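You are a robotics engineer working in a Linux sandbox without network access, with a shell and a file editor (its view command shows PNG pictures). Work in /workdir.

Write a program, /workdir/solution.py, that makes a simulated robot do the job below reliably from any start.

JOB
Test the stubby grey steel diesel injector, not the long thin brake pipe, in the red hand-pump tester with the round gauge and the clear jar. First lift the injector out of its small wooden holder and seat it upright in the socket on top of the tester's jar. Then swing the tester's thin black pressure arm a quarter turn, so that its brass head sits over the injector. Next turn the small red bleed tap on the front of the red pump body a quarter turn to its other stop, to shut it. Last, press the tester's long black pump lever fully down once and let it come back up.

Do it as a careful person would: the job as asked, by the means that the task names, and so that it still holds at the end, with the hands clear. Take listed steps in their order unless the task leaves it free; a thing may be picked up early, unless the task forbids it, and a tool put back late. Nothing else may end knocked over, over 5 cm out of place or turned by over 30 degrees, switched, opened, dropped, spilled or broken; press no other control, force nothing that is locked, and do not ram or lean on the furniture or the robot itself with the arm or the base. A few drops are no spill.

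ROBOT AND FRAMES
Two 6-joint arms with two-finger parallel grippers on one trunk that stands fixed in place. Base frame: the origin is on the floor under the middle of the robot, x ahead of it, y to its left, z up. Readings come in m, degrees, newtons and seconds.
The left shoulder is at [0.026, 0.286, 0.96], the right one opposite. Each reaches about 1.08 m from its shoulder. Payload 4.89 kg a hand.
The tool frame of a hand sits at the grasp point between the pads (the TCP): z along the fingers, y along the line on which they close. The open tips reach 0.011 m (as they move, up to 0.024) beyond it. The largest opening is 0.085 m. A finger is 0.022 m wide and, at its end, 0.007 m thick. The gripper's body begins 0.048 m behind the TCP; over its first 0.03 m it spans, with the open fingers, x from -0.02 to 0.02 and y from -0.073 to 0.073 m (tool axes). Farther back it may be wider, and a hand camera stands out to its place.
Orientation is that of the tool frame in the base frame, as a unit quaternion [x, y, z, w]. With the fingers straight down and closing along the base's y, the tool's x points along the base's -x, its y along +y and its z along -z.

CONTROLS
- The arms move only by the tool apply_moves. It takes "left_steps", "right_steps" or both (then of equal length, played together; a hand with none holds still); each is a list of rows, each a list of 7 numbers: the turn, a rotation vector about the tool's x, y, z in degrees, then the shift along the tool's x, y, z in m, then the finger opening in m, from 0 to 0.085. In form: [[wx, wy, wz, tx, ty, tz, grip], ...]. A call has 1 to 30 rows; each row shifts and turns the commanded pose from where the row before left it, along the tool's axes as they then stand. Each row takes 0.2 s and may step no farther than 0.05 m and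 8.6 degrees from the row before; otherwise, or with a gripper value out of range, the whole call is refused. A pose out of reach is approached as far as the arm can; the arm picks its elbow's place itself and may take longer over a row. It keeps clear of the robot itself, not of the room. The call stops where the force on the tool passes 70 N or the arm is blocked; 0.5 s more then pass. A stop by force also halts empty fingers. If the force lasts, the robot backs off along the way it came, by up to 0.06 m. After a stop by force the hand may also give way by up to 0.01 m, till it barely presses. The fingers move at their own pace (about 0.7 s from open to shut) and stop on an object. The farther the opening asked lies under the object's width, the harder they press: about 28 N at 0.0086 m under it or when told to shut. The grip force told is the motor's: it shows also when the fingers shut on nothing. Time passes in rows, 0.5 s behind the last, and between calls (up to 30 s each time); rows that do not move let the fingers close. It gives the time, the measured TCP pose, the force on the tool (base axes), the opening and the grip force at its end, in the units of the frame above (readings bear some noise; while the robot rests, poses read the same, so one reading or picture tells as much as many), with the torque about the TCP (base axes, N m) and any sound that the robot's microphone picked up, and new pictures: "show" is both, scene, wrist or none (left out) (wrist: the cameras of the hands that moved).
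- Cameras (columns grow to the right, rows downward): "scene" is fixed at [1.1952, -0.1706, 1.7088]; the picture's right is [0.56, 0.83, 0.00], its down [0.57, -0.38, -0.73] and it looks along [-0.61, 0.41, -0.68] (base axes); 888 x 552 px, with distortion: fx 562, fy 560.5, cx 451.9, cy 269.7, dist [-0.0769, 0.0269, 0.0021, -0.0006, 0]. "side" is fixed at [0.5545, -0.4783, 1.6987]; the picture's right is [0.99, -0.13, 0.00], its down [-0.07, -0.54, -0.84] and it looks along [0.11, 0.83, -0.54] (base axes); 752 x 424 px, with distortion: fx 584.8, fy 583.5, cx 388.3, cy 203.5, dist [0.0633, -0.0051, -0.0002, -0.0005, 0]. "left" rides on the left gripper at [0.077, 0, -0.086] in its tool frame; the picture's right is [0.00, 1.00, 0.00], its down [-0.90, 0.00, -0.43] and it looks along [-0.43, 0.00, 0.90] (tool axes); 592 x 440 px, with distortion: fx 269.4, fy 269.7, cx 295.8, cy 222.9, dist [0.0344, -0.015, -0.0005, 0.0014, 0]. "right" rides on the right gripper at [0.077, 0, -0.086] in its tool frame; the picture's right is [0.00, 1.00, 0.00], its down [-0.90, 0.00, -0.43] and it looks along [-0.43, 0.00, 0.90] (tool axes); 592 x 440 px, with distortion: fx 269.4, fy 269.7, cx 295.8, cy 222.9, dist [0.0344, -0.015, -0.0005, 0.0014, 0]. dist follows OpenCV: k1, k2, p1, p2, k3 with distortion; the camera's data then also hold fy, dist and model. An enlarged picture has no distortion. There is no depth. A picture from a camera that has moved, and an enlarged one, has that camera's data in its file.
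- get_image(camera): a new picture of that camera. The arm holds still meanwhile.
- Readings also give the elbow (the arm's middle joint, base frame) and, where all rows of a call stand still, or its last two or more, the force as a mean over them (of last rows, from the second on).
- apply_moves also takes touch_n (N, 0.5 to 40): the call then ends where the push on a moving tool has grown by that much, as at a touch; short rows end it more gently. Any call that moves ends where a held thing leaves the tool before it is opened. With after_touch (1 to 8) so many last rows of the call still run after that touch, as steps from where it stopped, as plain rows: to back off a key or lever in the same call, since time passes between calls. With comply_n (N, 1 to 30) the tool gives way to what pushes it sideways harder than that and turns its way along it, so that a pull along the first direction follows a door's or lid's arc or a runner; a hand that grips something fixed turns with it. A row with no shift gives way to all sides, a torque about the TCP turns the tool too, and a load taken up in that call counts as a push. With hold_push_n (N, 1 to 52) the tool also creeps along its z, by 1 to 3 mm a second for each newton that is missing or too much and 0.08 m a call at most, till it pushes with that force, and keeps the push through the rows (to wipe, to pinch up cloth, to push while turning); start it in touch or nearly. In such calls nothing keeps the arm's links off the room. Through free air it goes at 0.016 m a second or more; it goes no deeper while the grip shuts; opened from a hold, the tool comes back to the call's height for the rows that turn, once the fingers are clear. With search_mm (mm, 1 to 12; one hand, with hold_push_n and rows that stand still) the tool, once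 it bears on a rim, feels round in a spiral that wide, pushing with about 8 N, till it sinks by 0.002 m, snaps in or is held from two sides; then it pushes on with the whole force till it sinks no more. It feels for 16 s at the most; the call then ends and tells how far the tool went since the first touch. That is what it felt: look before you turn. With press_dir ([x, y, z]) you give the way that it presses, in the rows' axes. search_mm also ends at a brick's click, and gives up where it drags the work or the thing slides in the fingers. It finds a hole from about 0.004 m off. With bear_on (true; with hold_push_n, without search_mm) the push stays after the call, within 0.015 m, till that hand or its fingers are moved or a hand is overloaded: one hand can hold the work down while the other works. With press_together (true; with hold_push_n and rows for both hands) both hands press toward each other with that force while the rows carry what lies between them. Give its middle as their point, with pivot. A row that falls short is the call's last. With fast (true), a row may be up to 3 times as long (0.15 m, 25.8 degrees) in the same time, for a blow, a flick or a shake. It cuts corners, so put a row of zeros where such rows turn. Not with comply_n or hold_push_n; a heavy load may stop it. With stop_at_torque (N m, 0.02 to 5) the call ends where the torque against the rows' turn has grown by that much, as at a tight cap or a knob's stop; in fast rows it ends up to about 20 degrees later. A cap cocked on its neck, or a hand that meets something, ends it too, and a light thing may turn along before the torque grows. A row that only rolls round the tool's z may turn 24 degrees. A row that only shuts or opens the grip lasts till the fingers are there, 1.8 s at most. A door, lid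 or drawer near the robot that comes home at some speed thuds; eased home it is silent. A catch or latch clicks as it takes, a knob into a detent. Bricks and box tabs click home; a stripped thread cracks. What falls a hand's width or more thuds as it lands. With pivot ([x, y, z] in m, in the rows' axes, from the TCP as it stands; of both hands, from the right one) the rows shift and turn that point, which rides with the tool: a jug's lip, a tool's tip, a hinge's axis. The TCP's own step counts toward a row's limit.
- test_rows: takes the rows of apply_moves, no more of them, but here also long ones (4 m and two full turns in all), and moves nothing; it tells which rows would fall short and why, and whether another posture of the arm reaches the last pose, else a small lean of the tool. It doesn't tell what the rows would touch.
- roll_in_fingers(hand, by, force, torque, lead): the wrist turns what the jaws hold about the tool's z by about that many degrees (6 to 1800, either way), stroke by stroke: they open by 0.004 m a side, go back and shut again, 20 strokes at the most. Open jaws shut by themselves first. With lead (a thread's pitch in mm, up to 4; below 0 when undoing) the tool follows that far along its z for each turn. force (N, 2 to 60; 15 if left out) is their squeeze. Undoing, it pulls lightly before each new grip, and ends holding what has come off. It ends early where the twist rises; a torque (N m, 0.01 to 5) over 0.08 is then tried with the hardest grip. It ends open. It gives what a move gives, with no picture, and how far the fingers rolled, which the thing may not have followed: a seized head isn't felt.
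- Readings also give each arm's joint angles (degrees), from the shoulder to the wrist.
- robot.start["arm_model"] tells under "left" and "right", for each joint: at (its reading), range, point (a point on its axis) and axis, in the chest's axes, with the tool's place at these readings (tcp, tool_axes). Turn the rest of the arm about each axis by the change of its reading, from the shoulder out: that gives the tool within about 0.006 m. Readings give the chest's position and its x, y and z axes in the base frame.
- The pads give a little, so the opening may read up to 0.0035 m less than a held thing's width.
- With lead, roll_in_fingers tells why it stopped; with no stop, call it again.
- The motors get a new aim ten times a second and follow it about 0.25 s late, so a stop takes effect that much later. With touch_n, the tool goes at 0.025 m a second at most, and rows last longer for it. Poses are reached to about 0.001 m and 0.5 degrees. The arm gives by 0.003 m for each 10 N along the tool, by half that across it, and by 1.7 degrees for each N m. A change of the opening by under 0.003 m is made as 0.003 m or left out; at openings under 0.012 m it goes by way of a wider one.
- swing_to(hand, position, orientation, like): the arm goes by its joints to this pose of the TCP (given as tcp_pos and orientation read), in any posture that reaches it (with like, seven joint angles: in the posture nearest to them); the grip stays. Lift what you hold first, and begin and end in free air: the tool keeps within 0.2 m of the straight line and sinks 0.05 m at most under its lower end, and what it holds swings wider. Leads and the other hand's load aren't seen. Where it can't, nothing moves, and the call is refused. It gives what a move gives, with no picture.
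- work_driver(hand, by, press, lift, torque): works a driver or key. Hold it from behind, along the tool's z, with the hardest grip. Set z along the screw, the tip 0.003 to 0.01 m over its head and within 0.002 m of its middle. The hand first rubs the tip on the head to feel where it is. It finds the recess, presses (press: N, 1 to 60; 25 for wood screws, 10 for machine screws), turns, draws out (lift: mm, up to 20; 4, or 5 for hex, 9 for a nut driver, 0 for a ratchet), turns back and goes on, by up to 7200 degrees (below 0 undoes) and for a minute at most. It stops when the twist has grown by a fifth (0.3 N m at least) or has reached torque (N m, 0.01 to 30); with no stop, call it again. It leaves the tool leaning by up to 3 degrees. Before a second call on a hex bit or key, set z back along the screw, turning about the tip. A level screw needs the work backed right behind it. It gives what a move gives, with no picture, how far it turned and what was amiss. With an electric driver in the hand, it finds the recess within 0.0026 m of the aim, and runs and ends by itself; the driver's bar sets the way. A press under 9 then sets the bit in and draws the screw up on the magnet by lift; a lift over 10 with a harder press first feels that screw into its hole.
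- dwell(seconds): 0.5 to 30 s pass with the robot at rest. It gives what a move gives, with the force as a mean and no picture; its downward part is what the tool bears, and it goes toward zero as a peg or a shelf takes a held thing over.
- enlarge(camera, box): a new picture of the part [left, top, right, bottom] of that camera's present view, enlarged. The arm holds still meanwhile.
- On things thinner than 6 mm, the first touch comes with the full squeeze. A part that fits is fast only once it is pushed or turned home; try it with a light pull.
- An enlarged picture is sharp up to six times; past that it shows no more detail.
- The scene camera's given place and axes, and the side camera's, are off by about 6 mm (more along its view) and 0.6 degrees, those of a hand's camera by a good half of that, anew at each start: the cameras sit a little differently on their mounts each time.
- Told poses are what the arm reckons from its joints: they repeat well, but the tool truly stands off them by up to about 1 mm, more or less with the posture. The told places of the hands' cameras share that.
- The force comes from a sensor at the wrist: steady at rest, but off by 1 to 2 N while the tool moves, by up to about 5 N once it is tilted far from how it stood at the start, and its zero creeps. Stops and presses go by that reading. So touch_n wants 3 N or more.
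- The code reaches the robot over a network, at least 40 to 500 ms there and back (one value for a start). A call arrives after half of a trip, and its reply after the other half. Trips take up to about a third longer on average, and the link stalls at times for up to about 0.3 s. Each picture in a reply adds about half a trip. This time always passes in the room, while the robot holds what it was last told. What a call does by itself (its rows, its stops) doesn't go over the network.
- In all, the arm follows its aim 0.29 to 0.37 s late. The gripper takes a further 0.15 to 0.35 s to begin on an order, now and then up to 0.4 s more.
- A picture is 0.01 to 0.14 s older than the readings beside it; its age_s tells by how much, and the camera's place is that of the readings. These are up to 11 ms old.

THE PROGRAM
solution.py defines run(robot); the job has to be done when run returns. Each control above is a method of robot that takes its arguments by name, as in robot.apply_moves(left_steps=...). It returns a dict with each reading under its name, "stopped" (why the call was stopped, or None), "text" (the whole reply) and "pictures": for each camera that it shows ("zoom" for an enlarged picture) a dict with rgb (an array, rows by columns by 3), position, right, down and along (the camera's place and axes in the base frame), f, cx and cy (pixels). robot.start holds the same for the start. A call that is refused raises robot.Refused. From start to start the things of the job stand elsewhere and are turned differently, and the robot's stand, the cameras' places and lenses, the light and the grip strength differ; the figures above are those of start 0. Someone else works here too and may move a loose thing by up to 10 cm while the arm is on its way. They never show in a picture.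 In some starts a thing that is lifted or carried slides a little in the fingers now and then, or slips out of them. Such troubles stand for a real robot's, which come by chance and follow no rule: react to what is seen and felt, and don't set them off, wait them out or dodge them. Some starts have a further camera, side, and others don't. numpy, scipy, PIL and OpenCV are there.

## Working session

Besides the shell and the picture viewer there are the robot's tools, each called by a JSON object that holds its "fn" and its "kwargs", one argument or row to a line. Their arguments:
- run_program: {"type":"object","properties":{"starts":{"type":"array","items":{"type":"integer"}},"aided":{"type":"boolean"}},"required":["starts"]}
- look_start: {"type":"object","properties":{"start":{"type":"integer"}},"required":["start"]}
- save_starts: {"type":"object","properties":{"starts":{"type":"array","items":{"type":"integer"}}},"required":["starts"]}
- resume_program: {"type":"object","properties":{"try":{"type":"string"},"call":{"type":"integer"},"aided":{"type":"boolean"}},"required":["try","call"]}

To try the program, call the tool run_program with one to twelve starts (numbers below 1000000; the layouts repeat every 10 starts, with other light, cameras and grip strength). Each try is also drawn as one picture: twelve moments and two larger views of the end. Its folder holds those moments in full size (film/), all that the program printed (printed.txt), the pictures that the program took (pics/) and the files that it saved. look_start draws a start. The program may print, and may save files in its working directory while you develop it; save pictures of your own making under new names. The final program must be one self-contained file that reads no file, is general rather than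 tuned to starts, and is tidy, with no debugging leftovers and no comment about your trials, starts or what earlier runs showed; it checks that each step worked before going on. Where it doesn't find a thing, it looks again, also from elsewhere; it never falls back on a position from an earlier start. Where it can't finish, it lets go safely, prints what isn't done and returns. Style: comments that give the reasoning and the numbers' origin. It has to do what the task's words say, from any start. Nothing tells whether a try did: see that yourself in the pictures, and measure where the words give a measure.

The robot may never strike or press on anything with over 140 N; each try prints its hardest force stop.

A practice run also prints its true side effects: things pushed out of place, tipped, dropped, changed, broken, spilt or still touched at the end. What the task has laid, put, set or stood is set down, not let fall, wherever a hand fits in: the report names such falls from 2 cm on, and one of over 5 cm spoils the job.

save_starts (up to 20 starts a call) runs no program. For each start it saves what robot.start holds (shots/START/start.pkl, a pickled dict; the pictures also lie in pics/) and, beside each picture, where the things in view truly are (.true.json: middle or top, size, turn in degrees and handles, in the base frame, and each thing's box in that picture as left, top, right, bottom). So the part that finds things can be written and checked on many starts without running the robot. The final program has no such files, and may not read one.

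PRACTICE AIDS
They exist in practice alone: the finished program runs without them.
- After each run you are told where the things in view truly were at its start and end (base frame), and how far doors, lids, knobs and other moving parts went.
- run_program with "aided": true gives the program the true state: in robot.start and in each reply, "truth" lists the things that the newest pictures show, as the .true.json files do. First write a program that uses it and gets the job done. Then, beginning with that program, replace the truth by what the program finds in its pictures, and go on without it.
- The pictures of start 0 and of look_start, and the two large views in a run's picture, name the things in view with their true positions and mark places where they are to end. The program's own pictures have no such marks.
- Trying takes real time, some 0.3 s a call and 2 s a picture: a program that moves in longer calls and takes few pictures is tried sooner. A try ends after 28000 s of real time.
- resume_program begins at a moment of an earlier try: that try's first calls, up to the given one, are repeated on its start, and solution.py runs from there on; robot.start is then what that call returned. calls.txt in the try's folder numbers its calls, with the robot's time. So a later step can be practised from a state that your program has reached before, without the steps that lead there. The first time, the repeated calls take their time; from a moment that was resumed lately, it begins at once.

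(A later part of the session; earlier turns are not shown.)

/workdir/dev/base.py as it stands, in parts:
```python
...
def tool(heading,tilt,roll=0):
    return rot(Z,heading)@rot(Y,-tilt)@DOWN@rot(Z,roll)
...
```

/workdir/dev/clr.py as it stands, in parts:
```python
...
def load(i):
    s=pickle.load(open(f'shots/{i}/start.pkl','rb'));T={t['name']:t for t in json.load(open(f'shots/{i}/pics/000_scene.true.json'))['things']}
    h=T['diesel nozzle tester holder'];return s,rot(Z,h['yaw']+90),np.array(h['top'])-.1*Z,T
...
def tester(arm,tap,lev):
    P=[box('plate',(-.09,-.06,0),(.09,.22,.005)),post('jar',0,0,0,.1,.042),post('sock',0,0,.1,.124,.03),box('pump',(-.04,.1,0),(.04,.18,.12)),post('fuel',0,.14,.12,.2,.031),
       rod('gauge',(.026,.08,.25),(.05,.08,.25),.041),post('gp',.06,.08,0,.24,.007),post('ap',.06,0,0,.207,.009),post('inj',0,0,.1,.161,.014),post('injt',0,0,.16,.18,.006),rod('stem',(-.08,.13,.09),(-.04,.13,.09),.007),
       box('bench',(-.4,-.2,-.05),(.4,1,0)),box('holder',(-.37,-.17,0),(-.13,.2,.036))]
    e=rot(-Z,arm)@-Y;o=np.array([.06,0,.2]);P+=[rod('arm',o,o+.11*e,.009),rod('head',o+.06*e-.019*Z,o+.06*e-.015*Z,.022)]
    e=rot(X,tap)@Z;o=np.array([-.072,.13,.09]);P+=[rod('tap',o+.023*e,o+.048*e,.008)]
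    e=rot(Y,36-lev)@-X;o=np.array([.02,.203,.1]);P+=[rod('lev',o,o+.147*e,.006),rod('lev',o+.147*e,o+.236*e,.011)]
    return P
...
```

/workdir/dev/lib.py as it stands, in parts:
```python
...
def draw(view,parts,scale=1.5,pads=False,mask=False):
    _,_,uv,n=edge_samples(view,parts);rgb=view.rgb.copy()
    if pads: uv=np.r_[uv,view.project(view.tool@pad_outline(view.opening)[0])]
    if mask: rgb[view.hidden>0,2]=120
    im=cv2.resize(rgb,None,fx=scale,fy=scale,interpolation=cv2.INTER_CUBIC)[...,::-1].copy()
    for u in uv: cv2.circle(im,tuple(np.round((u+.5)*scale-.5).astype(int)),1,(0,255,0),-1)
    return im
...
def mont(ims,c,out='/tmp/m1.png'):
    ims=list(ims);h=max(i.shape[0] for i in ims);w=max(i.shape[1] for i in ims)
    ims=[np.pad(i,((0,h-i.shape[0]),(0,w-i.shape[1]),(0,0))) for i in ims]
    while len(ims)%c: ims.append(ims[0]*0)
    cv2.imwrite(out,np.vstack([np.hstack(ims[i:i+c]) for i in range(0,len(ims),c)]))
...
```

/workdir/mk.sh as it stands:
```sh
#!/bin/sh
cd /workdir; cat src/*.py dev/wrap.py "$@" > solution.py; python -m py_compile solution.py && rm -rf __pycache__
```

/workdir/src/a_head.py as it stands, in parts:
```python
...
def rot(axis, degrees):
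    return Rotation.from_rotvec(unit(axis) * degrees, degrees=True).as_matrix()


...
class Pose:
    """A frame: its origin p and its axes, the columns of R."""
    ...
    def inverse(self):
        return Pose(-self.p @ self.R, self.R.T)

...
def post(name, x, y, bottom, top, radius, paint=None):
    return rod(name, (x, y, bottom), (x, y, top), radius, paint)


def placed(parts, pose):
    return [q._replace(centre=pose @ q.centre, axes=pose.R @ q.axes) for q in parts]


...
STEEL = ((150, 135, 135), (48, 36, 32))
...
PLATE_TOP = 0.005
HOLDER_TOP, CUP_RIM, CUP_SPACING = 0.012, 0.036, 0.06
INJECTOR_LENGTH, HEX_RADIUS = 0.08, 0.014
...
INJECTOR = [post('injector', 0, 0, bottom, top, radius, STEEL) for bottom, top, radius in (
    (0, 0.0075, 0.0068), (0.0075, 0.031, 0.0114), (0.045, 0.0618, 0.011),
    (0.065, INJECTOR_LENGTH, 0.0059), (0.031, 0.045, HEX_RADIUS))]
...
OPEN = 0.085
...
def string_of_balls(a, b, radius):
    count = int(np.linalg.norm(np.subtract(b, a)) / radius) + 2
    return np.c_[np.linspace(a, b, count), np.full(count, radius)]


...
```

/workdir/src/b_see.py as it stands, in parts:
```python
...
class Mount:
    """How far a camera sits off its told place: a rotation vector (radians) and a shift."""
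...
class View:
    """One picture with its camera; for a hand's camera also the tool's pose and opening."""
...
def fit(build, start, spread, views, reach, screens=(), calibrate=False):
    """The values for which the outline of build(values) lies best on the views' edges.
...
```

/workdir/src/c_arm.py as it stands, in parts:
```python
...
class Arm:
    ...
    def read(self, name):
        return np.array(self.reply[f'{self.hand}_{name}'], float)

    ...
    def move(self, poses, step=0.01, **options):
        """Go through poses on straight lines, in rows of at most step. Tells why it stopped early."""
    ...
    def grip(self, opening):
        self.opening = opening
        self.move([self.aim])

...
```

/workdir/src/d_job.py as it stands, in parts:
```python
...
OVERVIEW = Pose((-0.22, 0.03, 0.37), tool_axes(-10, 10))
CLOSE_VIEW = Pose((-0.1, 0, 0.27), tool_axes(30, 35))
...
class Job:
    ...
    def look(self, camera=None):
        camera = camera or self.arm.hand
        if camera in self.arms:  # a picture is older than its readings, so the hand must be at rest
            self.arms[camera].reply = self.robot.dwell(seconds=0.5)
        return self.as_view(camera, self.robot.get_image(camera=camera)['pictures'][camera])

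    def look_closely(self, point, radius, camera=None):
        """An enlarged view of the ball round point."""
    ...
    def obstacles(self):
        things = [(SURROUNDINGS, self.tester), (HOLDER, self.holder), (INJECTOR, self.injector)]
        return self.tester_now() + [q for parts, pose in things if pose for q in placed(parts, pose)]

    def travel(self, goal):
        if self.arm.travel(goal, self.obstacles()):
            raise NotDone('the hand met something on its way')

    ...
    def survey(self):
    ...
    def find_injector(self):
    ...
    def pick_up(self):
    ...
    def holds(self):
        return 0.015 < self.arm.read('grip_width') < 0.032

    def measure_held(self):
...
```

{"fn": "run_program", "kwargs": {
  "starts": [20,21,22,23,24,25,26,27,28,29]
}}

```text
start 20: the program ran to its end; ended at 167 s after 104 calls; force stops 0; side effects: none; picture: runs/009_start20/film.png
truly, at the start (base frame, m): diesel injector middle [0.7, 0.228, 0.912], turned 0.0 degrees; diesel nozzle tester holder top [0.92, 0.17, 0.96], turned -90.0 degrees; diesel nozzle tester pressure pipe middle [0.98, 0.111, 1.06], turned to 0.0 degrees (shut 0.0, open 90.0); diesel nozzle tester bleed tap middle [0.848, 0.3, 0.975], turned to 90.0 degrees (shut 0.0, open 90.0); diesel nozzle tester pump lever middle [0.836, 0.37, 1.037], turned to -0.0 degrees (shut 0.0, open 35.0)
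truly, at the end (base frame, m): diesel injector middle [0.921, 0.171, 1.0], turned 0.0 degrees; diesel nozzle tester holder top [0.92, 0.17, 0.96], turned -90.0 degrees; diesel nozzle tester pressure pipe middle [0.921, 0.17, 1.06], turned to 90.0 degrees (shut 0.0, open 90.0); diesel nozzle tester bleed tap middle [0.848, 0.275, 0.95], turned to -0.0 degrees (shut 0.0, open 90.0); diesel nozzle tester pump lever middle [0.836, 0.37, 1.037], turned to -0.0 degrees (shut 0.0, open 35.0); diesel nozzle tester bar gauge needle middle [0.95, 0.261, 1.105], turned to 20.5 degrees (shut 0.0, open 270.0); diesel nozzle tester sealing head middle [0.92, 0.17, 1.045], slid to 0.0022 (shut 0.0, open 0.008); nozzle holder middle [0.7, 0.198, 0.878], turned -90.0 degrees
truly, parts that move: diesel nozzle tester pressure pipe turns from 0 (shut) to 90 (open) degrees: 0 at the start, 0 to 90 on the way, 90 at the end; diesel nozzle tester bleed tap turns from 0 (shut) to 90 (open) degrees: 90 at the start, -0 to 90 on the way, -0 at the end; diesel nozzle tester pump lever turns from 0 (shut) to 35 (open) degrees: -0 at the start, -0 to 35 on the way, -0 at the end; diesel nozzle tester bar gauge needle turns from 0 (shut) to 270 (open) degrees: -0 at the start, -0 to 20.5 on the way, 20.5 at the end; diesel nozzle tester sealing head slides from 0 (shut) to 8 (open) mm: -0 at the start, -0 to 5.7 on the way, 2.2 at the end; springs drawer slides from 0 (shut) to 351 (open) mm: 0 at the start, 0 to 0 on the way, 0 at the end; pipe flaring press lever turns from 0 (shut) to 70 (open) degrees: -0 at the start, -0 to -0 on the way, -0 at the end; pipe flaring press punch slides from 0 (shut) to 44 (open) mm: -0 at the start, -0 to -0 on the way, -0 at the end

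start 21: the program ran to its end; ended at 167 s after 104 calls; force stops 0; side effects: none; picture: runs/009_start21/film.png
truly, at the start (base frame, m): diesel injector middle [0.624, 0.058, 0.912], turned -45.0 degrees; diesel nozzle tester holder top [0.771, -0.106, 0.96], turned -135.0 degrees; diesel nozzle tester pressure pipe middle [0.771, -0.19, 1.06], turned to 0.0 degrees (shut 0.0, open 90.0); diesel nozzle tester bleed tap middle [0.812, 0.037, 0.975], turned to 90.0 degrees (shut 0.0, open 90.0); diesel nozzle tester pump lever middle [0.853, 0.096, 1.037], turned to -0.0 degrees (shut 0.0, open 35.0)
truly, at the end (base frame, m): diesel injector middle [0.77, -0.106, 1.0], turned -45.0 degrees; diesel nozzle tester holder top [0.771, -0.106, 0.96], turned -135.0 degrees; diesel nozzle tester pressure pipe middle [0.771, -0.106, 1.06], turned to 90.0 degrees (shut 0.0, open 90.0); diesel nozzle tester bleed tap middle [0.794, 0.019, 0.95], turned to -0.0 degrees (shut 0.0, open 90.0); diesel nozzle tester pump lever middle [0.853, 0.096, 1.037], turned to -0.0 degrees (shut 0.0, open 35.0); diesel nozzle tester bar gauge needle middle [0.856, -0.063, 1.105], turned to 20.0 degrees (shut 0.0, open 270.0); diesel nozzle tester sealing head middle [0.771, -0.106, 1.045], slid to 0.0022 (shut 0.0, open 0.008); nozzle holder middle [0.602, 0.037, 0.878], turned -135.0 degrees
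truly, parts that move: diesel nozzle tester pressure pipe turns from 0 (shut) to 90 (open) degrees: 0 at the start, 0 to 90 on the way, 90 at the end; diesel nozzle tester bleed tap turns from 0 (shut) to 90 (open) degrees: 90 at the start, -0 to 90 on the way, -0 at the end; diesel nozzle tester pump lever turns from 0 (shut) to 35 (open) degrees: -0 at the start, -0 to 35 on the way, -0 at the end; diesel nozzle tester sealing head slides from 0 (shut) to 8 (open) mm: -0 at the start, -0 to 6.9 on the way, 2.2 at the end; diesel nozzle tester bar gauge needle turns from 0 (shut) to 270 (open) degrees: -0 at the start, -0 to 20 on the way, 20 at the end; springs drawer slides from 0 (shut) to 351 (open) mm: 0 at the start, 0 to 0 on the way, 0 at the end; pipe flaring press lever turns from 0 (shut) to 70 (open) degrees: -0 at the start, -0 to -0 on the way, -0 at the end; pipe flaring press punch slides from 0 (shut) to 44 (open) mm: -0 at the start, -0 to -0 on the way, -0 at the end

start 22: the program ran to its end; ended at 159 s after 102 calls; force stops 0; side effects: none; picture: runs/009_start22/film.png
truly, at the start (base frame, m): diesel injector middle [0.65, 0.274, 0.912], turned 0.0 degrees; diesel nozzle tester holder top [0.87, 0.17, 0.96], turned -90.0 degrees; diesel nozzle tester pressure pipe middle [0.93, 0.111, 1.06], turned to 0.0 degrees (shut 0.0, open 90.0); diesel nozzle tester bleed tap middle [0.798, 0.3, 0.975], turned to 90.0 degrees (shut 0.0, open 90.0); diesel nozzle tester pump lever middle [0.786, 0.37, 1.037], turned to -0.0 degrees (shut 0.0, open 35.0)
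truly, at the end (base frame, m): diesel injector middle [0.87, 0.169, 1.0], turned -1.0 degrees; diesel nozzle tester holder top [0.87, 0.17, 0.96], turned -90.0 degrees; diesel nozzle tester pressure pipe middle [0.871, 0.17, 1.06], turned to 90.0 degrees (shut 0.0, open 90.0); diesel nozzle tester bleed tap middle [0.798, 0.275, 0.95], turned to -0.0 degrees (shut 0.0, open 90.0); diesel nozzle tester pump lever middle [0.786, 0.37, 1.037], turned to -0.0 degrees (shut 0.0, open 35.0); diesel nozzle tester bar gauge needle middle [0.9, 0.261, 1.105], turned to 20.6 degrees (shut 0.0, open 270.0); diesel nozzle tester sealing head middle [0.87, 0.17, 1.045], slid to 0.0022 (shut 0.0, open 0.008); nozzle holder middle [0.65, 0.244, 0.878], turned -90.0 degrees
truly, parts that move: diesel nozzle tester pressure pipe turns from 0 (shut) to 90 (open) degrees: 0 at the start, 0 to 90 on the way, 90 at the end; diesel nozzle tester bleed tap turns from 0 (shut) to 90 (open) degrees: 90 at the start, -0 to 90 on the way, -0 at the end; diesel nozzle tester pump lever turns from 0 (shut) to 35 (open) degrees: -0 at the start, -0 to 35 on the way, -0 at the end; diesel nozzle tester bar gauge needle turns from 0 (shut) to 270 (open) degrees: -0 at the start, -0 to 20.6 on the way, 20.6 at the end; diesel nozzle tester sealing head slides from 0 (shut) to 8 (open) mm: -0 at the start, -0 to 4.3 on the way, 2.2 at the end; springs drawer slides from 0 (shut) to 351 (open) mm: 0 at the start, 0 to 0 on the way, 0 at the end; pipe flaring press lever turns from 0 (shut) to 70 (open) degrees: -0 at the start, -0 to -0 on the way, -0 at the end; pipe flaring press punch slides from 0 (shut) to 44 (open) mm: -0 at the start, -0 to -0 on the way, -0 at the end

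start 23: the program ran to its end; ended at 196 s after 104 calls; force stops 0; side effects: none; picture: runs/009_start23/film.png
truly, at the start (base frame, m): diesel injector middle [0.749, 0.1, 0.912], turned 0.0 degrees; diesel nozzle tester holder top [0.92, 0.17, 0.96], turned -90.0 degrees; diesel nozzle tester pressure pipe middle [0.98, 0.111, 1.06], turned to 0.0 degrees (shut 0.0, open 90.0); diesel nozzle tester bleed tap middle [0.848, 0.3, 0.975], turned to 90.0 degrees (shut 0.0, open 90.0); diesel nozzle tester pump lever middle [0.836, 0.37, 1.037], turned to -0.0 degrees (shut 0.0, open 35.0)
truly, at the end (base frame, m): diesel injector middle [0.921, 0.171, 1.0], turned 0.0 degrees; diesel nozzle tester holder top [0.92, 0.17, 0.96], turned -90.0 degrees; diesel nozzle tester pressure pipe middle [0.921, 0.17, 1.06], turned to 90.0 degrees (shut 0.0, open 90.0); diesel nozzle tester bleed tap middle [0.848, 0.275, 0.95], turned to -0.0 degrees (shut 0.0, open 90.0); diesel nozzle tester pump lever middle [0.836, 0.37, 1.037], turned to -0.0 degrees (shut 0.0, open 35.0); diesel nozzle tester bar gauge needle middle [0.95, 0.261, 1.105], turned to 20.1 degrees (shut 0.0, open 270.0); diesel nozzle tester sealing head middle [0.92, 0.17, 1.045], slid to 0.0022 (shut 0.0, open 0.008); nozzle holder middle [0.749, 0.07, 0.878], turned -90.0 degrees
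truly, parts that move: diesel nozzle tester pressure pipe turns from 0 (shut) to 90 (open) degrees: 0 at the start, 0 to 90 on the way, 90 at the end; diesel nozzle tester bleed tap turns from 0 (shut) to 90 (open) degrees: 90 at the start, -0 to 90 on the way, -0 at the end; diesel nozzle tester pump lever turns from 0 (shut) to 35 (open) degrees: -0 at the start, -0 to 35 on the way, -0 at the end; diesel nozzle tester sealing head slides from 0 (shut) to 8 (open) mm: -0 at the start, -0 to 5.4 on the way, 2.2 at the end; diesel nozzle tester bar gauge needle turns from 0 (shut) to 270 (open) degrees: -0 at the start, -0 to 20.1 on the way, 20.1 at the end; springs drawer slides from 0 (shut) to 351 (open) mm: 0 at the start, 0 to 0 on the way, 0 at the end; pipe flaring press lever turns from 0 (shut) to 70 (open) degrees: -0 at the start, -0 to -0 on the way, -0 at the end; pipe flaring press punch slides from 0 (shut) to 44 (open) mm: -0 at the start, -0 to -0 on the way, -0 at the end

start 24: the program ran to its end; ended at 192 s after 105 calls; force stops 0; side effects: none; picture: runs/009_start24/film.png
truly, at the start (base frame, m): diesel injector middle [0.61, 0.026, 0.912], turned -45.0 degrees; diesel nozzle tester holder top [0.841, -0.106, 0.96], turned -135.0 degrees; diesel nozzle tester pressure pipe middle [0.842, -0.19, 1.06], turned to 0.0 degrees (shut 0.0, open 90.0); diesel nozzle tester bleed tap middle [0.882, 0.037, 0.975], turned to 90.0 degrees (shut 0.0, open 90.0); diesel nozzle tester pump lever middle [0.924, 0.096, 1.037], turned to -0.0 degrees (shut 0.0, open 35.0)
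truly, at the end (base frame, m): diesel injector middle [0.841, -0.107, 1.0], turned -45.0 degrees; diesel nozzle tester holder top [0.841, -0.106, 0.96], turned -135.0 degrees; diesel nozzle tester pressure pipe middle [0.842, -0.106, 1.06], turned to 90.0 degrees (shut 0.0, open 90.0); diesel nozzle tester bleed tap middle [0.865, 0.019, 0.95], turned to -0.0 degrees (shut 0.0, open 90.0); diesel nozzle tester pump lever middle [0.924, 0.096, 1.037], turned to -0.0 degrees (shut 0.0, open 35.0); diesel nozzle tester bar gauge needle middle [0.926, -0.063, 1.105], turned to 20.3 degrees (shut 0.0, open 270.0); diesel nozzle tester sealing head middle [0.841, -0.106, 1.045], slid to 0.0022 (shut 0.0, open 0.008); nozzle holder middle [0.589, 0.005, 0.878], turned -135.0 degrees
truly, parts that move: diesel nozzle tester pressure pipe turns from 0 (shut) to 90 (open) degrees: 0 at the start, 0 to 90 on the way, 90 at the end; diesel nozzle tester bleed tap turns from 0 (shut) to 90 (open) degrees: 90 at the start, -0 to 90 on the way, -0 at the end; diesel nozzle tester pump lever turns from 0 (shut) to 35 (open) degrees: -0 at the start, -0 to 35 on the way, -0 at the end; diesel nozzle tester sealing head slides from 0 (shut) to 8 (open) mm: -0 at the start, -0 to 5.9 on the way, 2.2 at the end; diesel nozzle tester bar gauge needle turns from 0 (shut) to 270 (open) degrees: -0 at the start, -0 to 20.3 on the way, 20.3 at the end; springs drawer slides from 0 (shut) to 351 (open) mm: 0 at the start, 0 to 0 on the way, 0 at the end; pipe flaring press lever turns from 0 (shut) to 70 (open) degrees: -0 at the start, -0 to -0 on the way, -0 at the end; pipe flaring press punch slides from 0 (shut) to 44 (open) mm: -0 at the start, -0 to -0 on the way, -0 at the end

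start 25: the program ran to its end; ended at 172 s after 104 calls; force stops 0; side effects: none; picture: runs/009_start25/film.png
truly, at the start (base frame, m): diesel injector middle [0.678, 0.113, 0.912], turned -45.0 degrees; diesel nozzle tester holder top [0.841, -0.035, 0.96], turned -135.0 degrees; diesel nozzle tester pressure pipe middle [0.842, -0.119, 1.06], turned to 0.0 degrees (shut 0.0, open 90.0); diesel nozzle tester bleed tap middle [0.882, 0.108, 0.975], turned to 90.0 degrees (shut 0.0, open 90.0); diesel nozzle tester pump lever middle [0.924, 0.166, 1.037], turned to -0.0 degrees (shut 0.0, open 35.0)
truly, at the end (base frame, m): diesel injector middle [0.841, -0.036, 1.0], turned -45.0 degrees; diesel nozzle tester holder top [0.841, -0.035, 0.96], turned -135.0 degrees; diesel nozzle tester pressure pipe middle [0.842, -0.036, 1.06], turned to 90.0 degrees (shut 0.0, open 90.0); diesel nozzle tester bleed tap middle [0.865, 0.09, 0.95], turned to -0.0 degrees (shut 0.0, open 90.0); diesel nozzle tester pump lever middle [0.924, 0.166, 1.037], turned to -0.0 degrees (shut 0.0, open 35.0); diesel nozzle tester bar gauge needle middle [0.926, 0.008, 1.105], turned to 20.8 degrees (shut 0.0, open 270.0); diesel nozzle tester sealing head middle [0.841, -0.035, 1.045], slid to 0.0022 (shut 0.0, open 0.008); nozzle holder middle [0.657, 0.091, 0.878], turned -135.0 degrees
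truly, parts that move: diesel nozzle tester pressure pipe turns from 0 (shut) to 90 (open) degrees: 0 at the start, 0 to 90 on the way, 90 at the end; diesel nozzle tester bleed tap turns from 0 (shut) to 90 (open) degrees: 90 at the start, -0 to 90 on the way, -0 at the end; diesel nozzle tester pump lever turns from 0 (shut) to 35 (open) degrees: -0 at the start, -0 to 35 on the way, -0 at the end; diesel nozzle tester bar gauge needle turns from 0 (shut) to 270 (open) degrees: -0 at the start, -0 to 20.8 on the way, 20.8 at the end; diesel nozzle tester sealing head slides from 0 (shut) to 8 (open) mm: -0 at the start, -0 to 4.9 on the way, 2.2 at the end; springs drawer slides from 0 (shut) to 351 (open) mm: 0 at the start, 0 to 0 on the way, 0 at the end; pipe flaring press lever turns from 0 (shut) to 70 (open) degrees: -0 at the start, -0 to -0 on the way, -0 at the end; pipe flaring press punch slides from 0 (shut) to 44 (open) mm: -0 at the start, -0 to -0 on the way, -0 at the end

start 26: the program ran to its end; ended at 176 s after 103 calls; force stops 0; side effects: none; picture: runs/009_start26/film.png
truly, at the start (base frame, m): diesel injector middle [0.555, -0.413, 0.912], turned -45.0 degrees; diesel nozzle tester holder top [0.736, -0.495, 0.96], turned -135.0 degrees; diesel nozzle tester pressure pipe middle [0.736, -0.579, 1.06], turned to 0.0 degrees (shut 0.0, open 90.0); diesel nozzle tester bleed tap middle [0.777, -0.352, 0.975], turned to 90.0 degrees (shut 0.0, open 90.0); diesel nozzle tester pump lever middle [0.818, -0.293, 1.037], turned to -0.0 degrees (shut 0.0, open 35.0)
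truly, at the end (base frame, m): diesel injector middle [0.734, -0.496, 1.0], turned -46.0 degrees; diesel nozzle tester holder top [0.736, -0.495, 0.96], turned -135.0 degrees; diesel nozzle tester pressure pipe middle [0.736, -0.495, 1.06], turned to 90.0 degrees (shut 0.0, open 90.0); diesel nozzle tester bleed tap middle [0.759, -0.369, 0.95], turned to -0.0 degrees (shut 0.0, open 90.0); diesel nozzle tester pump lever middle [0.818, -0.293, 1.037], turned to -0.0 degrees (shut 0.0, open 35.0); diesel nozzle tester bar gauge needle middle [0.82, -0.451, 1.105], turned to 20.3 degrees (shut 0.0, open 270.0); diesel nozzle tester sealing head middle [0.736, -0.495, 1.045], slid to 0.0022 (shut 0.0, open 0.008); nozzle holder middle [0.534, -0.435, 0.878], turned -135.0 degrees
truly, parts that move: diesel nozzle tester pressure pipe turns from 0 (shut) to 90 (open) degrees: 0 at the start, 0 to 90 on the way, 90 at the end; diesel nozzle tester bleed tap turns from 0 (shut) to 90 (open) degrees: 90 at the start, -0 to 90 on the way, -0 at the end; diesel nozzle tester pump lever turns from 0 (shut) to 35 (open) degrees: -0 at the start, -0 to 35 on the way, -0 at the end; diesel nozzle tester bar gauge needle turns from 0 (shut) to 270 (open) degrees: -0 at the start, -0 to 20.3 on the way, 20.3 at the end; diesel nozzle tester sealing head slides from 0 (shut) to 8 (open) mm: -0 at the start, -0 to 5.8 on the way, 2.2 at the end; springs drawer slides from 0 (shut) to 351 (open) mm: 0 at the start, 0 to 0 on the way, 0 at the end; pipe flaring press lever turns from 0 (shut) to 70 (open) degrees: -0 at the start, -0 to -0 on the way, -0 at the end; pipe flaring press punch slides from 0 (shut) to 44 (open) mm: -0 at the start, -0 to -0 on the way, -0 at the end

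start 27: the program ran to its end; ended at 173 s after 103 calls; force stops 0; side effects: none; picture: runs/009_start27/film.png
truly, at the start (base frame, m): diesel injector middle [0.583, 0.1, 0.912], turned 0.0 degrees; diesel nozzle tester holder top [0.87, 0.17, 0.96], turned -90.0 degrees; diesel nozzle tester pressure pipe middle [0.93, 0.111, 1.06], turned to 0.0 degrees (shut 0.0, open 90.0); diesel nozzle tester bleed tap middle [0.798, 0.3, 0.975], turned to 90.0 degrees (shut 0.0, open 90.0); diesel nozzle tester pump lever middle [0.786, 0.37, 1.037], turned to -0.0 degrees (shut 0.0, open 35.0)
truly, at the end (base frame, m): diesel injector middle [0.868, 0.172, 1.0], turned 0.0 degrees; diesel nozzle tester holder top [0.87, 0.17, 0.96], turned -90.0 degrees; diesel nozzle tester pressure pipe middle [0.871, 0.17, 1.06], turned to 90.0 degrees (shut 0.0, open 90.0); diesel nozzle tester bleed tap middle [0.798, 0.275, 0.95], turned to -0.0 degrees (shut 0.0, open 90.0); diesel nozzle tester pump lever middle [0.786, 0.37, 1.037], turned to -0.0 degrees (shut 0.0, open 35.0); diesel nozzle tester bar gauge needle middle [0.9, 0.26, 1.105], turned to 19.8 degrees (shut 0.0, open 270.0); diesel nozzle tester sealing head middle [0.87, 0.17, 1.045], slid to 0.0022 (shut 0.0, open 0.008); nozzle holder middle [0.583, 0.07, 0.878], turned -90.0 degrees
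truly, parts that move: diesel nozzle tester pressure pipe turns from 0 (shut) to 90 (open) degrees: 0 at the start, 0 to 90 on the way, 90 at the end; diesel nozzle tester bleed tap turns from 0 (shut) to 90 (open) degrees: 90 at the start, -0 to 90 on the way, -0 at the end; diesel nozzle tester pump lever turns from 0 (shut) to 35 (open) degrees: -0 at the start, -0 to 35 on the way, -0 at the end; diesel nozzle tester bar gauge needle turns from 0 (shut) to 270 (open) degrees: -0 at the start, -0 to 19.8 on the way, 19.8 at the end; diesel nozzle tester sealing head slides from 0 (shut) to 8 (open) mm: -0 at the start, -0 to 4.9 on the way, 2.2 at the end; springs drawer slides from 0 (shut) to 351 (open) mm: 0 at the start, 0 to 0 on the way, 0 at the end; pipe flaring press lever turns from 0 (shut) to 70 (open) degrees: -0 at the start, -0 to -0 on the way, -0 at the end; pipe flaring press punch slides from 0 (shut) to 44 (open) mm: -0 at the start, -0 to -0 on the way, -0 at the end

start 28: the program ran to its end; ended at 193 s after 104 calls; force stops 0; side effects: none; picture: runs/009_start28/film.png
truly, at the start (base frame, m): diesel injector middle [0.7, 0.206, 0.912], turned 0.0 degrees; diesel nozzle tester holder top [0.92, 0.17, 0.96], turned -90.0 degrees; diesel nozzle tester pressure pipe middle [0.98, 0.111, 1.06], turned to 0.0 degrees (shut 0.0, open 90.0); diesel nozzle tester bleed tap middle [0.848, 0.3, 0.975], turned to 90.0 degrees (shut 0.0, open 90.0); diesel nozzle tester pump lever middle [0.836, 0.37, 1.037], turned to -0.0 degrees (shut 0.0, open 35.0)
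truly, at the end (base frame, m): diesel injector middle [0.922, 0.171, 1.0], turned 0.0 degrees; diesel nozzle tester holder top [0.92, 0.17, 0.96], turned -90.0 degrees; diesel nozzle tester pressure pipe middle [0.921, 0.17, 1.06], turned to 90.0 degrees (shut 0.0, open 90.0); diesel nozzle tester bleed tap middle [0.848, 0.275, 0.95], turned to -0.0 degrees (shut 0.0, open 90.0); diesel nozzle tester pump lever middle [0.836, 0.37, 1.037], turned to -0.0 degrees (shut 0.0, open 35.0); diesel nozzle tester bar gauge needle middle [0.95, 0.261, 1.105], turned to 20.0 degrees (shut 0.0, open 270.0); diesel nozzle tester sealing head middle [0.92, 0.17, 1.045], slid to 0.0022 (shut 0.0, open 0.008); nozzle holder middle [0.7, 0.176, 0.878], turned -90.0 degrees
truly, parts that move: diesel nozzle tester pressure pipe turns from 0 (shut) to 90 (open) degrees: 0 at the start, 0 to 90 on the way, 90 at the end; diesel nozzle tester bleed tap turns from 0 (shut) to 90 (open) degrees: 90 at the start, -0 to 90 on the way, -0 at the end; diesel nozzle tester pump lever turns from 0 (shut) to 35 (open) degrees: -0 at the start, -0 to 35 on the way, -0 at the end; diesel nozzle tester bar gauge needle turns from 0 (shut) to 270 (open) degrees: -0 at the start, -0 to 20 on the way, 20 at the end; diesel nozzle tester sealing head slides from 0 (shut) to 8 (open) mm: -0 at the start, -0 to 4.3 on the way, 2.2 at the end; springs drawer slides from 0 (shut) to 351 (open) mm: 0 at the start, 0 to 0 on the way, 0 at the end; pipe flaring press lever turns from 0 (shut) to 70 (open) degrees: -0 at the start, -0 to -0 on the way, -0 at the end; pipe flaring press punch slides from 0 (shut) to 44 (open) mm: -0 at the start, -0 to -0 on the way, -0 at the end

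start 29: the program ran to its end; ended at 50 s after 30 calls; force stops 0; side effects: test nozzle is still touched; picture: runs/009_start29/film.png
truly, at the start (base frame, m): diesel injector middle [0.598, -0.038, 0.912], turned -45.0 degrees; diesel nozzle tester holder top [0.771, -0.176, 0.96], turned -135.0 degrees; diesel nozzle tester pressure pipe middle [0.772, -0.261, 1.06], turned to 0.0 degrees (shut 0.0, open 90.0); diesel nozzle tester bleed tap middle [0.812, -0.034, 0.975], turned to 90.0 degrees (shut 0.0, open 90.0); diesel nozzle tester pump lever middle [0.853, 0.025, 1.037], turned to -0.0 degrees (shut 0.0, open 35.0)
truly, at the end (base frame, m): diesel injector middle [0.77, -0.177, 1.025], turned -45.0 degrees; diesel nozzle tester holder top [0.771, -0.176, 0.96], turned -135.0 degrees; diesel nozzle tester pressure pipe middle [0.772, -0.261, 1.06], turned to 0.0 degrees (shut 0.0, open 90.0); diesel nozzle tester bleed tap middle [0.812, -0.034, 0.975], turned to 90.0 degrees (shut 0.0, open 90.0); diesel nozzle tester pump lever middle [0.853, 0.025, 1.037], turned to -0.0 degrees (shut 0.0, open 35.0); diesel nozzle tester sealing head middle [0.771, -0.261, 1.043], slid to -0.0 (shut 0.0, open 0.008); diesel nozzle tester bar gauge needle middle [0.854, -0.135, 1.102], turned to -0.0 degrees (shut 0.0, open 270.0); nozzle holder middle [0.577, -0.059, 0.878], turned -135.0 degrees; springs drawer middle [0.776, -0.005, 0.745], slid to 0.0 (shut 0.0, open 0.351)
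truly, parts that move: diesel nozzle tester pressure pipe turns from 0 (shut) to 90 (open) degrees: 0 at the start, 0 to 0 on the way, 0 at the end; diesel nozzle tester bleed tap turns from 0 (shut) to 90 (open) degrees: 90 at the start, 90 to 90 on the way, 90 at the end; diesel nozzle tester pump lever turns from 0 (shut) to 35 (open) degrees: -0 at the start, -0 to -0 on the way, -0 at the end; diesel nozzle tester bar gauge needle turns from 0 (shut) to 270 (open) degrees: -0 at the start, -0 to -0 on the way, -0 at the end; diesel nozzle tester sealing head slides from 0 (shut) to 8 (open) mm: -0 at the start, -0 to -0 on the way, -0 at the end; springs drawer slides from 0 (shut) to 351 (open) mm: 0 at the start, 0 to 0 on the way, 0 at the end
 "solution.py", line 1090, in run
    _run(spy)
    ~~~~^^^^^
  File "solution.py", line 1047, in run
    step()
    ~~~~^^
  File "solution.py", line 949, in seat_injector
    self.seat()
    ~~~~~~~~~^^
  File "solution.py", line 931, in seat
    raise NotDone('not in')
<run_path>.NotDone: not in
```

```bash
cd /workdir; for i in 20 21 22 23 24 25 26 27 28 29; do echo == $i; grep -e held -e foot -e seated -e '!!' -e fmax runs/009_start$i/log.txt | cut -c1-140; done; grep -e drive -e '^pres' -e '^bleed' -e '^pump' runs/009_start27/log.txt; wc -l solution.py
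```

```text
== 20
held [1.3577 0.5551 0.7904] [-0.1547 -1.2682 -0.    ] 0.90440565
held [1.4189 0.8513 0.6029] [-0.1249 -1.2363 -0.    ] 0.87983036
foot [ 0.0013 -0.      0.0993]
seated [ 1.55    0.6364 -0.6807] [-0.0114 -0.1901 -0.    ] 0.9998481
seated [ 2.6546  0.4929 -0.2287] [-0.2403 -0.4419 -0.    ] 0.82291275
!! 95 t=148.1 rows=6 [0.7221, 0.3737, 1.0025] F=[7.1, 0.8, 19.5] w=0.0  ['heard: thud']
fmax 39.3357 time 165.5 calls 104
== 21
held [ 1.0209 -0.3326  0.5391] [-0.0471 -1.1271 -0.    ] 0.89638835
held [ 0.9032 -0.5561  0.827 ] [-0.1522 -1.0015 -0.    ] 0.84847313
foot [ 0.0002 -0.0011  0.0988]
seated [ 0.0967 -1.0762 -0.6611] [-0.0431 -0.2325 -0.    ] 0.9970998
seated [ 1.8083 -1.5143 -0.3942] [-0.2944 -0.5275 -0.    ] 0.8766923
!! 96 t=150.4 rows=6 [0.7742, 0.1778, 1.0006] F=[5.1, -8.6, 20.5] w=0.0  ['heard: thud']
fmax 31.7369 time 165.7 calls 104
== 22
held [ 1.9181 -0.5271  0.1629] [-0.1653 -0.8489 -0.    ] 0.9254926
held [ 1.4886 -0.6209  0.3   ] [-0.0043 -0.7731 -0.    ] 0.91584843
foot [ 0.0013 -0.0002  0.1004]
seated [ 2.3322 -0.8325 -0.089 ] [-0.1602 -0.484   0.    ] 0.9845333
seated [ 1.5435 -0.9268  0.2221] [-0.3688  0.085   0.    ] 0.87148666
!! 94 t=142.5 rows=6 [0.671, 0.3731, 1.0009] F=[10.8, -2.3, 19.8] w=0.0  ['heard: thud']
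fmax 36.7125 time 157.7 calls 102
== 23
held [1.0969 0.2272 0.103 ] [ 0.0392 -1.0435  0.    ] 0.9107622
held [ 2.7678  0.4696 -1.6414] [ 0.0919 -3.0527  0.    ] 0.8893779
foot [-0.0001  0.0001  0.1039]
seated [ 1.7304  0.4021 -0.9389] [-0.0069 -0.0331  0.    ] 0.99861985
seated [ 1.9154  0.309  -0.5008] [-0.1024  0.0396  0.    ] 0.88244385
!! 95 t=175.7 rows=6 [0.723, 0.3738, 1.0021] F=[9.6, -4.5, 18.9] w=0.0  ['heard: thud']
fmax 33.8469 time 193.5 calls 104
== 24
held [ 1.5928 -0.9814  0.8956] [-0.0227 -1.0847 -0.    ] 0.9181241
held [ 1.203  -0.66    0.6818] [-0.0262 -1.0851 -0.    ] 0.855761
foot [ 0.0005 -0.0008  0.0987]
seated [ 0.0695 -1.3796 -0.758 ] [ 0.005  -0.0788  0.    ] 0.99869156
seated [ 1.8786 -1.4858 -0.8252] [ 0.1824 -0.6529 -0.    ] 0.882434
!! 96 t=171.8 rows=6 [0.845, 0.1784, 1.004] F=[5.0, -8.6, 21.5] w=0.0  ['heard: thud']
fmax 38.6975 time 189.4 calls 105
== 25
held [ 1.7819 -0.0743  0.4069] [ 0.0291 -0.8318  0.    ] 0.919289
held [ 1.5397 -0.2316  0.7669] [-0.0688 -1.5548 -0.    ] 0.9182864
foot [ 0.0009 -0.0003  0.0999]
seated [ 2.1707 -0.3522 -0.3559] [ 0.0014 -0.6124 -0.    ] 0.9812271
seated [ 2.1458 -0.6588 -0.5653] [-0.2414 -0.3967 -0.    ] 0.8871002
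!! 95 t=153.3 rows=6 [0.8447, 0.249, 1.0033] F=[2.2, -10.3, 19.7] w=0.0  ['heard: thud']
fmax 30.9141 time 170.5 calls 104
== 26
held [ 1.3849 -0.8967  0.8608] [-0.0675 -1.0771 -0.    ] 0.9132837
held [ 1.6851 -0.8136  0.6389] [-0.0157 -1.0055 -0.    ] 0.86383456
foot [ 0.0006 -0.0008  0.0995]
seated [ 1.949  -1.7908 -0.4083] [-0.1099 -0.8659  0.    ] 0.9918182
seated [ 1.6812 -2.0125  0.2441] [ 0.0655 -0.4701 -0.    ] 0.86258113
!! 95 t=158.4 rows=6 [0.7395, -0.2107, 1.0026] F=[3.5, -8.9, 21.3] w=0.0  ['heard: thud']
fmax 34.0702 time 174.0 calls 103
== 27
held [0.8773 0.6279 1.0428] [-0.0137 -0.9821 -0.    ] 0.92109877
held [1.2445 1.146  0.9433] [-0.0623 -0.9122 -0.    ] 0.8629148
foot [-0.0005  0.0005  0.099 ]
seated [-0.6583  1.2741 -0.3379] [-0.061 -0.207  0.   ] 0.85422903
seated [1.7473 1.1003 0.1247] [-0.3296 -0.5646  0.    ] 0.9367052
!! 95 t=155.3 rows=6 [0.6727, 0.3736, 1.0002] F=[9.7, -2.2, 19.4] w=0.0  ['heard: thud']
fmax 43.7548 time 171.0 calls 103
== 28
held [1.4049 0.3044 0.2354] [ 0.0964 -0.8903  0.    ] 0.9018489
held [-0.4923  0.2717  0.1533] [ 0.1198 -0.8496  0.    ] 0.62534946
foot [0.0006 0.0003 0.1037]
seated [ 3.7408  0.7706 -0.3858] [-0.0149 -0.8355 -0.    ] 0.9982898
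seated [2.0632 1.3279 0.537 ] [ 0.39   -0.0015 -0.    ] 0.8216134
!! 96 t=174.3 rows=6 [0.7228, 0.3746, 1.0018] F=[10.9, 2.4, 20.8] w=0.0  ['heard: thud']
fmax 40.3045 time 191.0 calls 104
== 29
held [ 2.8893 -0.4863 -2.3767] [ 0.0134 -4.3803  0.    ] 0.88902867
held [-3.4131 -0.1717 -1.0793] [ 0.1369  4.1525 -0.    ] 0.44689202
foot [ 0.0008 -0.0007  0.1321]
fmax 3.9166 time 49.6 calls 30
  drive [ 0.3859  0.3061 -0.0378] [4.2743 1.3332 4.3198] [18.9981 -2.5145  6.1   ]
  drive [-3.8884 -1.0271 -4.3576] [ 0.1101 -0.1993  4.5912] [20.3976 -3.1156 11.6   ]
  drive [-3.9985 -0.8279 -8.9488] [-0.6802 -1.8315  4.8251] [19.7965 -4.5152 21.    ]
  drive [ -3.3183   1.0036 -13.774 ] [-1.8122 -3.2354  4.9338] [ 15.3898 -13.3118  26.4   ]
  drive [ -1.5061   4.239  -18.7077] [-2.2621 -4.8334  4.9769] [ 12.1831 -22.0094  35.8   ]
  drive [0.4246 0.3125 0.0715] [-0.0248 -0.5128 -3.3715] [  1.4957  -5.6011 -10.4   ]
  drive [0.4494 0.8253 3.4431] [-0.1251 -0.9127 -0.9715] [  0.7951  -6.5006 -12.4   ]
  drive [0.5746 1.738  4.4146] [-0.0248 -0.5128 -0.7715] [  3.5925  -9.8027 -12.3   ]
  drive [0.5994 2.2508 5.1862] [ 0.6307 -3.8786 -0.2715] [  9.8845 -20.3075 -14.    ]
  drive [-0.0314  6.1295  5.4577] [-1.0957 -2.1403 -0.4715] [  2.3825 -22.9018 -13.    ]
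  drive [1.0643 8.2697 5.9292] [-1.7195 -0.5143 -0.1715] [ -2.2178 -23.3983 -14.6001]
  drive [2.7838 8.784  6.1007] [-1.7485 -0.5614 -0.0714] [-10.0176 -23.0923 -15.1001]
  drive [4.5323 9.3454 6.1721] [-1.4351  0.5545  0.1286] [-17.3165 -21.5867 -14.7001]
pressure arm -0.0 [-1.4351  0.5545  0.2286] [-15.4211 -27.6882 -14.7001]
  drive [ 0.0208 -0.1693 -0.1605] [-1.8619  1.3674 -0.086 ] [-4.0984  2.1031 -4.    ]
  drive [ 1.8827 -1.5368 -0.0745] [ 1.8587 -0.9637  0.9362] [ 1.2002  0.1991 -1.4   ]
  drive [ 0.024  -0.5731 -1.0107] [-0.4598  0.8177  0.3191] [-0.2995  0.6002  0.2   ]
  drive [ 0.4838 -1.3908 -1.3299] [-0.0233 -0.8151  0.2091] [2.0001 0.0985 2.2   ]
  drive [ 0.5071 -0.5756 -1.539 ] [ 0.443  -0.6966  1.4546] [ 3.0992 -1.1024  2.3   ]
bleed tap 3.7 [ 0.5424 -1.5966 -2.2454] [ 5.6969 -4.1044  3.5   ]
bleed tap 1.0 [ 0.4424 -1.4966 -3.2454] [ 5.4975 -3.3042  6.2   ]
bleed tap 0.1 [ 0.3424 -1.4965 -3.3454] [ 5.5979 -2.7043 11.4   ]
  drive [ 0.4332 -0.2421 -0.4669] [ 2.788  -0.1494  3.4198] [ 9.8996 -0.5076  5.5   ]
  drive [-2.3548 -0.0928 -3.8867] [ 0.7185 -0.038   0.8289] [12.5985 -1.9096  6.7   ]
  drive [-3.0733 -0.0547 -4.7156] [0.3571 0.1704 2.5766] [12.3988 -1.5095  9.5   ]
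  drive [-3.4304 -0.2251 -7.2922] [0.0555 0.0769 1.7113] [12.499  -1.3096 12.7   ]
  drive [-3.4859 -0.302  -9.0035] [-0.004   0.0814  1.9631] [10.6997 -0.3082 16.6   ]
  drive [ -3.4818  -0.3834 -10.9666] [-0.3069  0.2841  1.0483] [ 9.6983 -2.2075 19.4   ]
pump lever 2.5031 [-0.507   0.0843 -1.4517] [ 8.5986 -1.7066 20.    ]
pump lever 0.0017 [-0.6071 -0.0156 -1.4517] [ 8.3986 -1.8065 27.1   ]
1095 solution.py
```

```bash
cd /workdir/dev && cat >> lib.py <<'EOF'
def dbg(*a): print(*a)
def views(run):
    out=[]
    for d in pickle.load(open(f'/workdir/runs/{run}/views.pkl','rb')):
        m=Mount(d['tool'] is not None);m.shift,m.error=d['mount'];P=lambda k:Pose(*d[k]) if d[k] else None
        v=View(d['picture'],m,P('tool'),d['opening']);v.where=d['where'];v.zoom='dist' not in d['picture'];v.n=d['n'];v.camera=d['camera']
        v.tester,v.holder,v.held,v.injector,v.angles=P('tester'),P('holder'),P('held'),P('injector'),d['angles'];out.append(v)
    return out
EOF
cat > t10.py <<'EOF'
from lib import *
def inj(d):
    return [post('injector',0,0,a,b,r,STEEL) for a,b,r in((d[0],d[2],d[1]),(d[2],.031,d[3]),(.045,d[4],d[5]),(d[6],d[7],d[8]))]
d0=np.array([0,.0068,.0075,.0114,.0618,.011,.065,.08,.0059,0]);out=[];ims=[]
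for i in range(20,30):
    V=[v for v in views(f'009_start{i}') if v.zoom and 'measure_held' in v.where]
    if i in(23,28,29):
        ims+=[draw(v,placed(INJECTOR,v.tool@v.held),1.3)[:,150:620] for v in V];continue
    for v in V:
        F=v.tool@v.held
        out.append(fit(lambda d:placed(inj(d),F@Pose((0,d[9],0))),d0,[.001]*10,[v],.0015,placed(INJECTOR[-1:],F)))
print(np.median(out,0)*1e3,np.std(out,0)*1e3);mont(ims[::2]+ims[1::2],3)
EOF
python t10.py
```

```text
[ 1.57  6.63  8.75 11.41 62.45 11.   65.53 80.59  5.89 -0.37] [0.28 0.38 1.1  0.05 0.19 0.04 0.18 0.22 0.05 0.67]
```

View /tmp/m1.png

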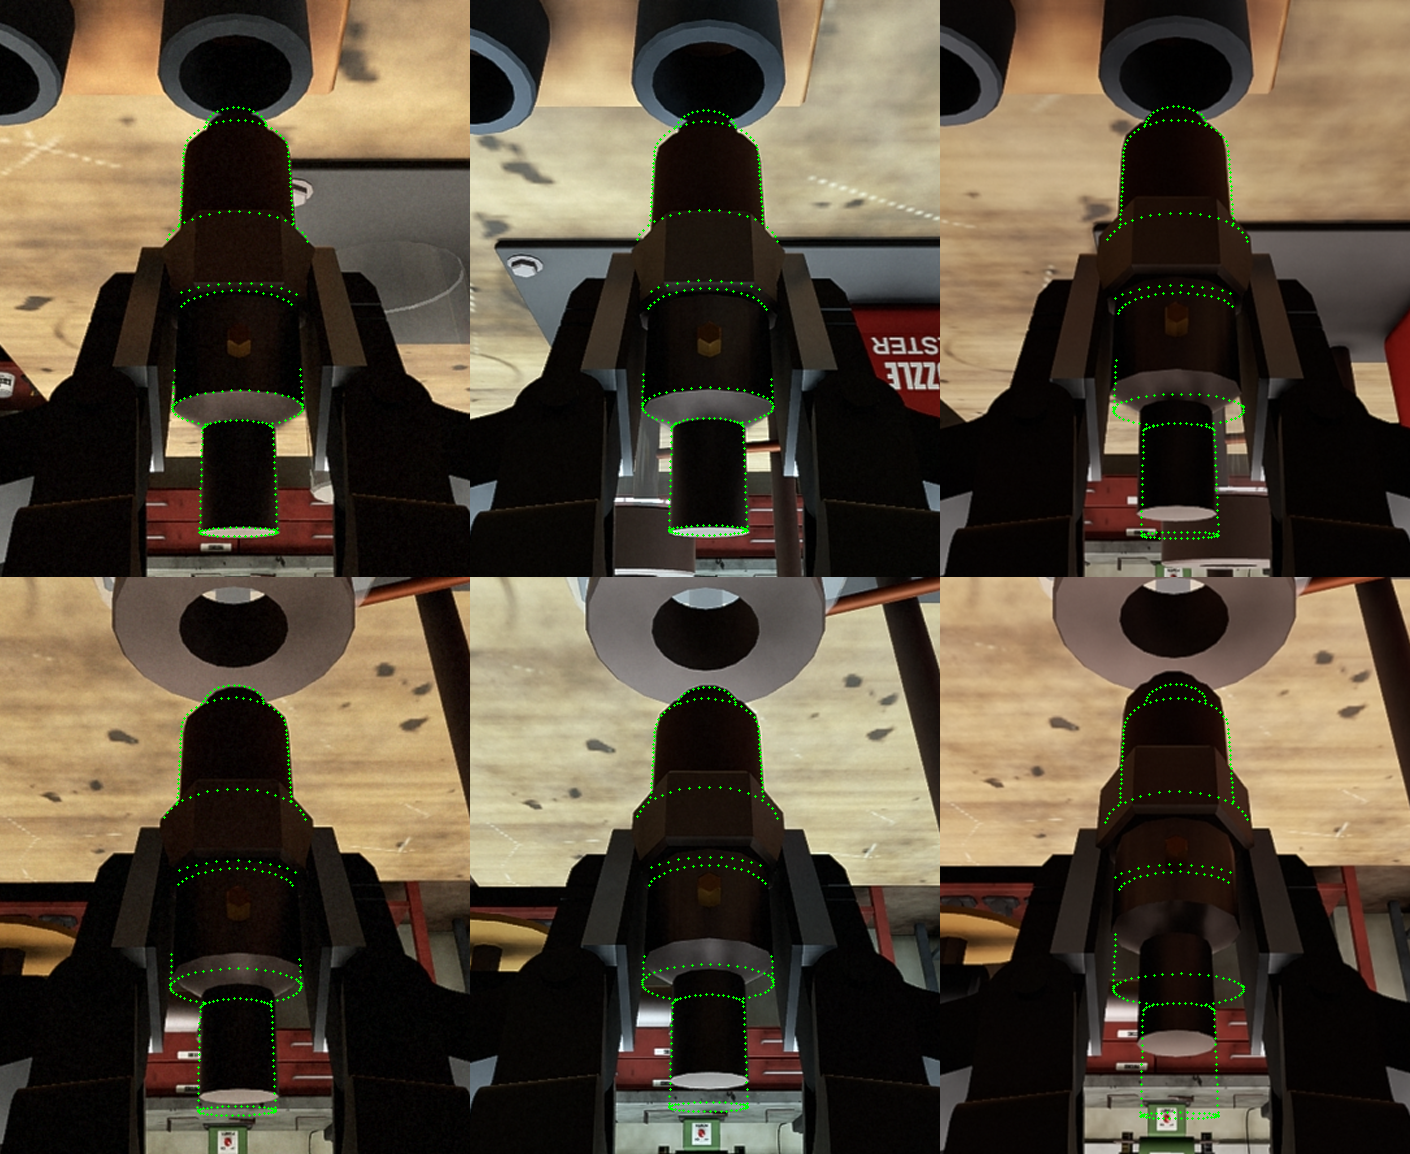

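```bash
cd /workdir && python - <<'EOF'
s=open('src/a_head.py').read()
s=s.replace("(0, 0.0075, 0.0068), (0.0075, 0.031, 0.0114), (0.045, 0.0618, 0.011)","(0.001, 0.008, 0.0067), (0.008, 0.031, 0.0114), (0.045, 0.0619, 0.011)").replace("0.012, 0.036, 0.06","0.012, 0.0354, 0.06")
open('src/a_head.py','w').write(s)
EOF
cat > dev/drop.py <<'EOF'
def _run(robot):
    job = Job(robot); job.survey(); job.find_injector(); job.pick_up(); arm = job.arm
    rng = np.random.default_rng(int(robot.start['pictures']['scene']['f'] * 10))
    job.measure_held()
    load = [string_of_balls(job.held @ (0, 0, 0.012), job.held @ (0, 0, 0.07), HEX_RADIUS)]
    home = arm.aim; over = job.tester @ Pose(0.15 * Z) @ job.held.inverse()
    arm.travel(over, job.obstacles(), load, 0.02)
    if job.holds():
        job.measure_held()
        s = rng.uniform(0, .9); p = home.p + s * (over.p - home.p) + np.r_[rng.normal(0, .008, 2), 0]
        p[2] = over.p[2] if s > .3 else rng.uniform(home.p[2], over.p[2])
        arm.move([Pose(np.r_[p[:2], over.p[2]], over.R), Pose(p, rot(np.r_[rng.normal(size=2), 0], rng.uniform(0, 8)) @ over.R)], .02)
        dbg('drop', s, job.tester.inverse() @ p)
    arm.grip(OPEN); job.held = None
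    for pose in (CLOSE_VIEW, OVERVIEW):
        job.travel(job.tester @ pose); job.look()
    for c in job.fixed_cameras: job.look(c)
    t = [t for t in robot.apply_moves(**{arm.hand + '_steps': [[0] * 6 + [OPEN]]}, show='both')['truth'] if 'injector' in t['name']]
    if t:
        dbg('TRUE', t[0], job.tester.inverse() @ t[0]['centre'])
        job.look_closely(np.array(t[0]['centre']), .07)
EOF
./mk.sh dev/drop.py
```

```text
(no output)
```

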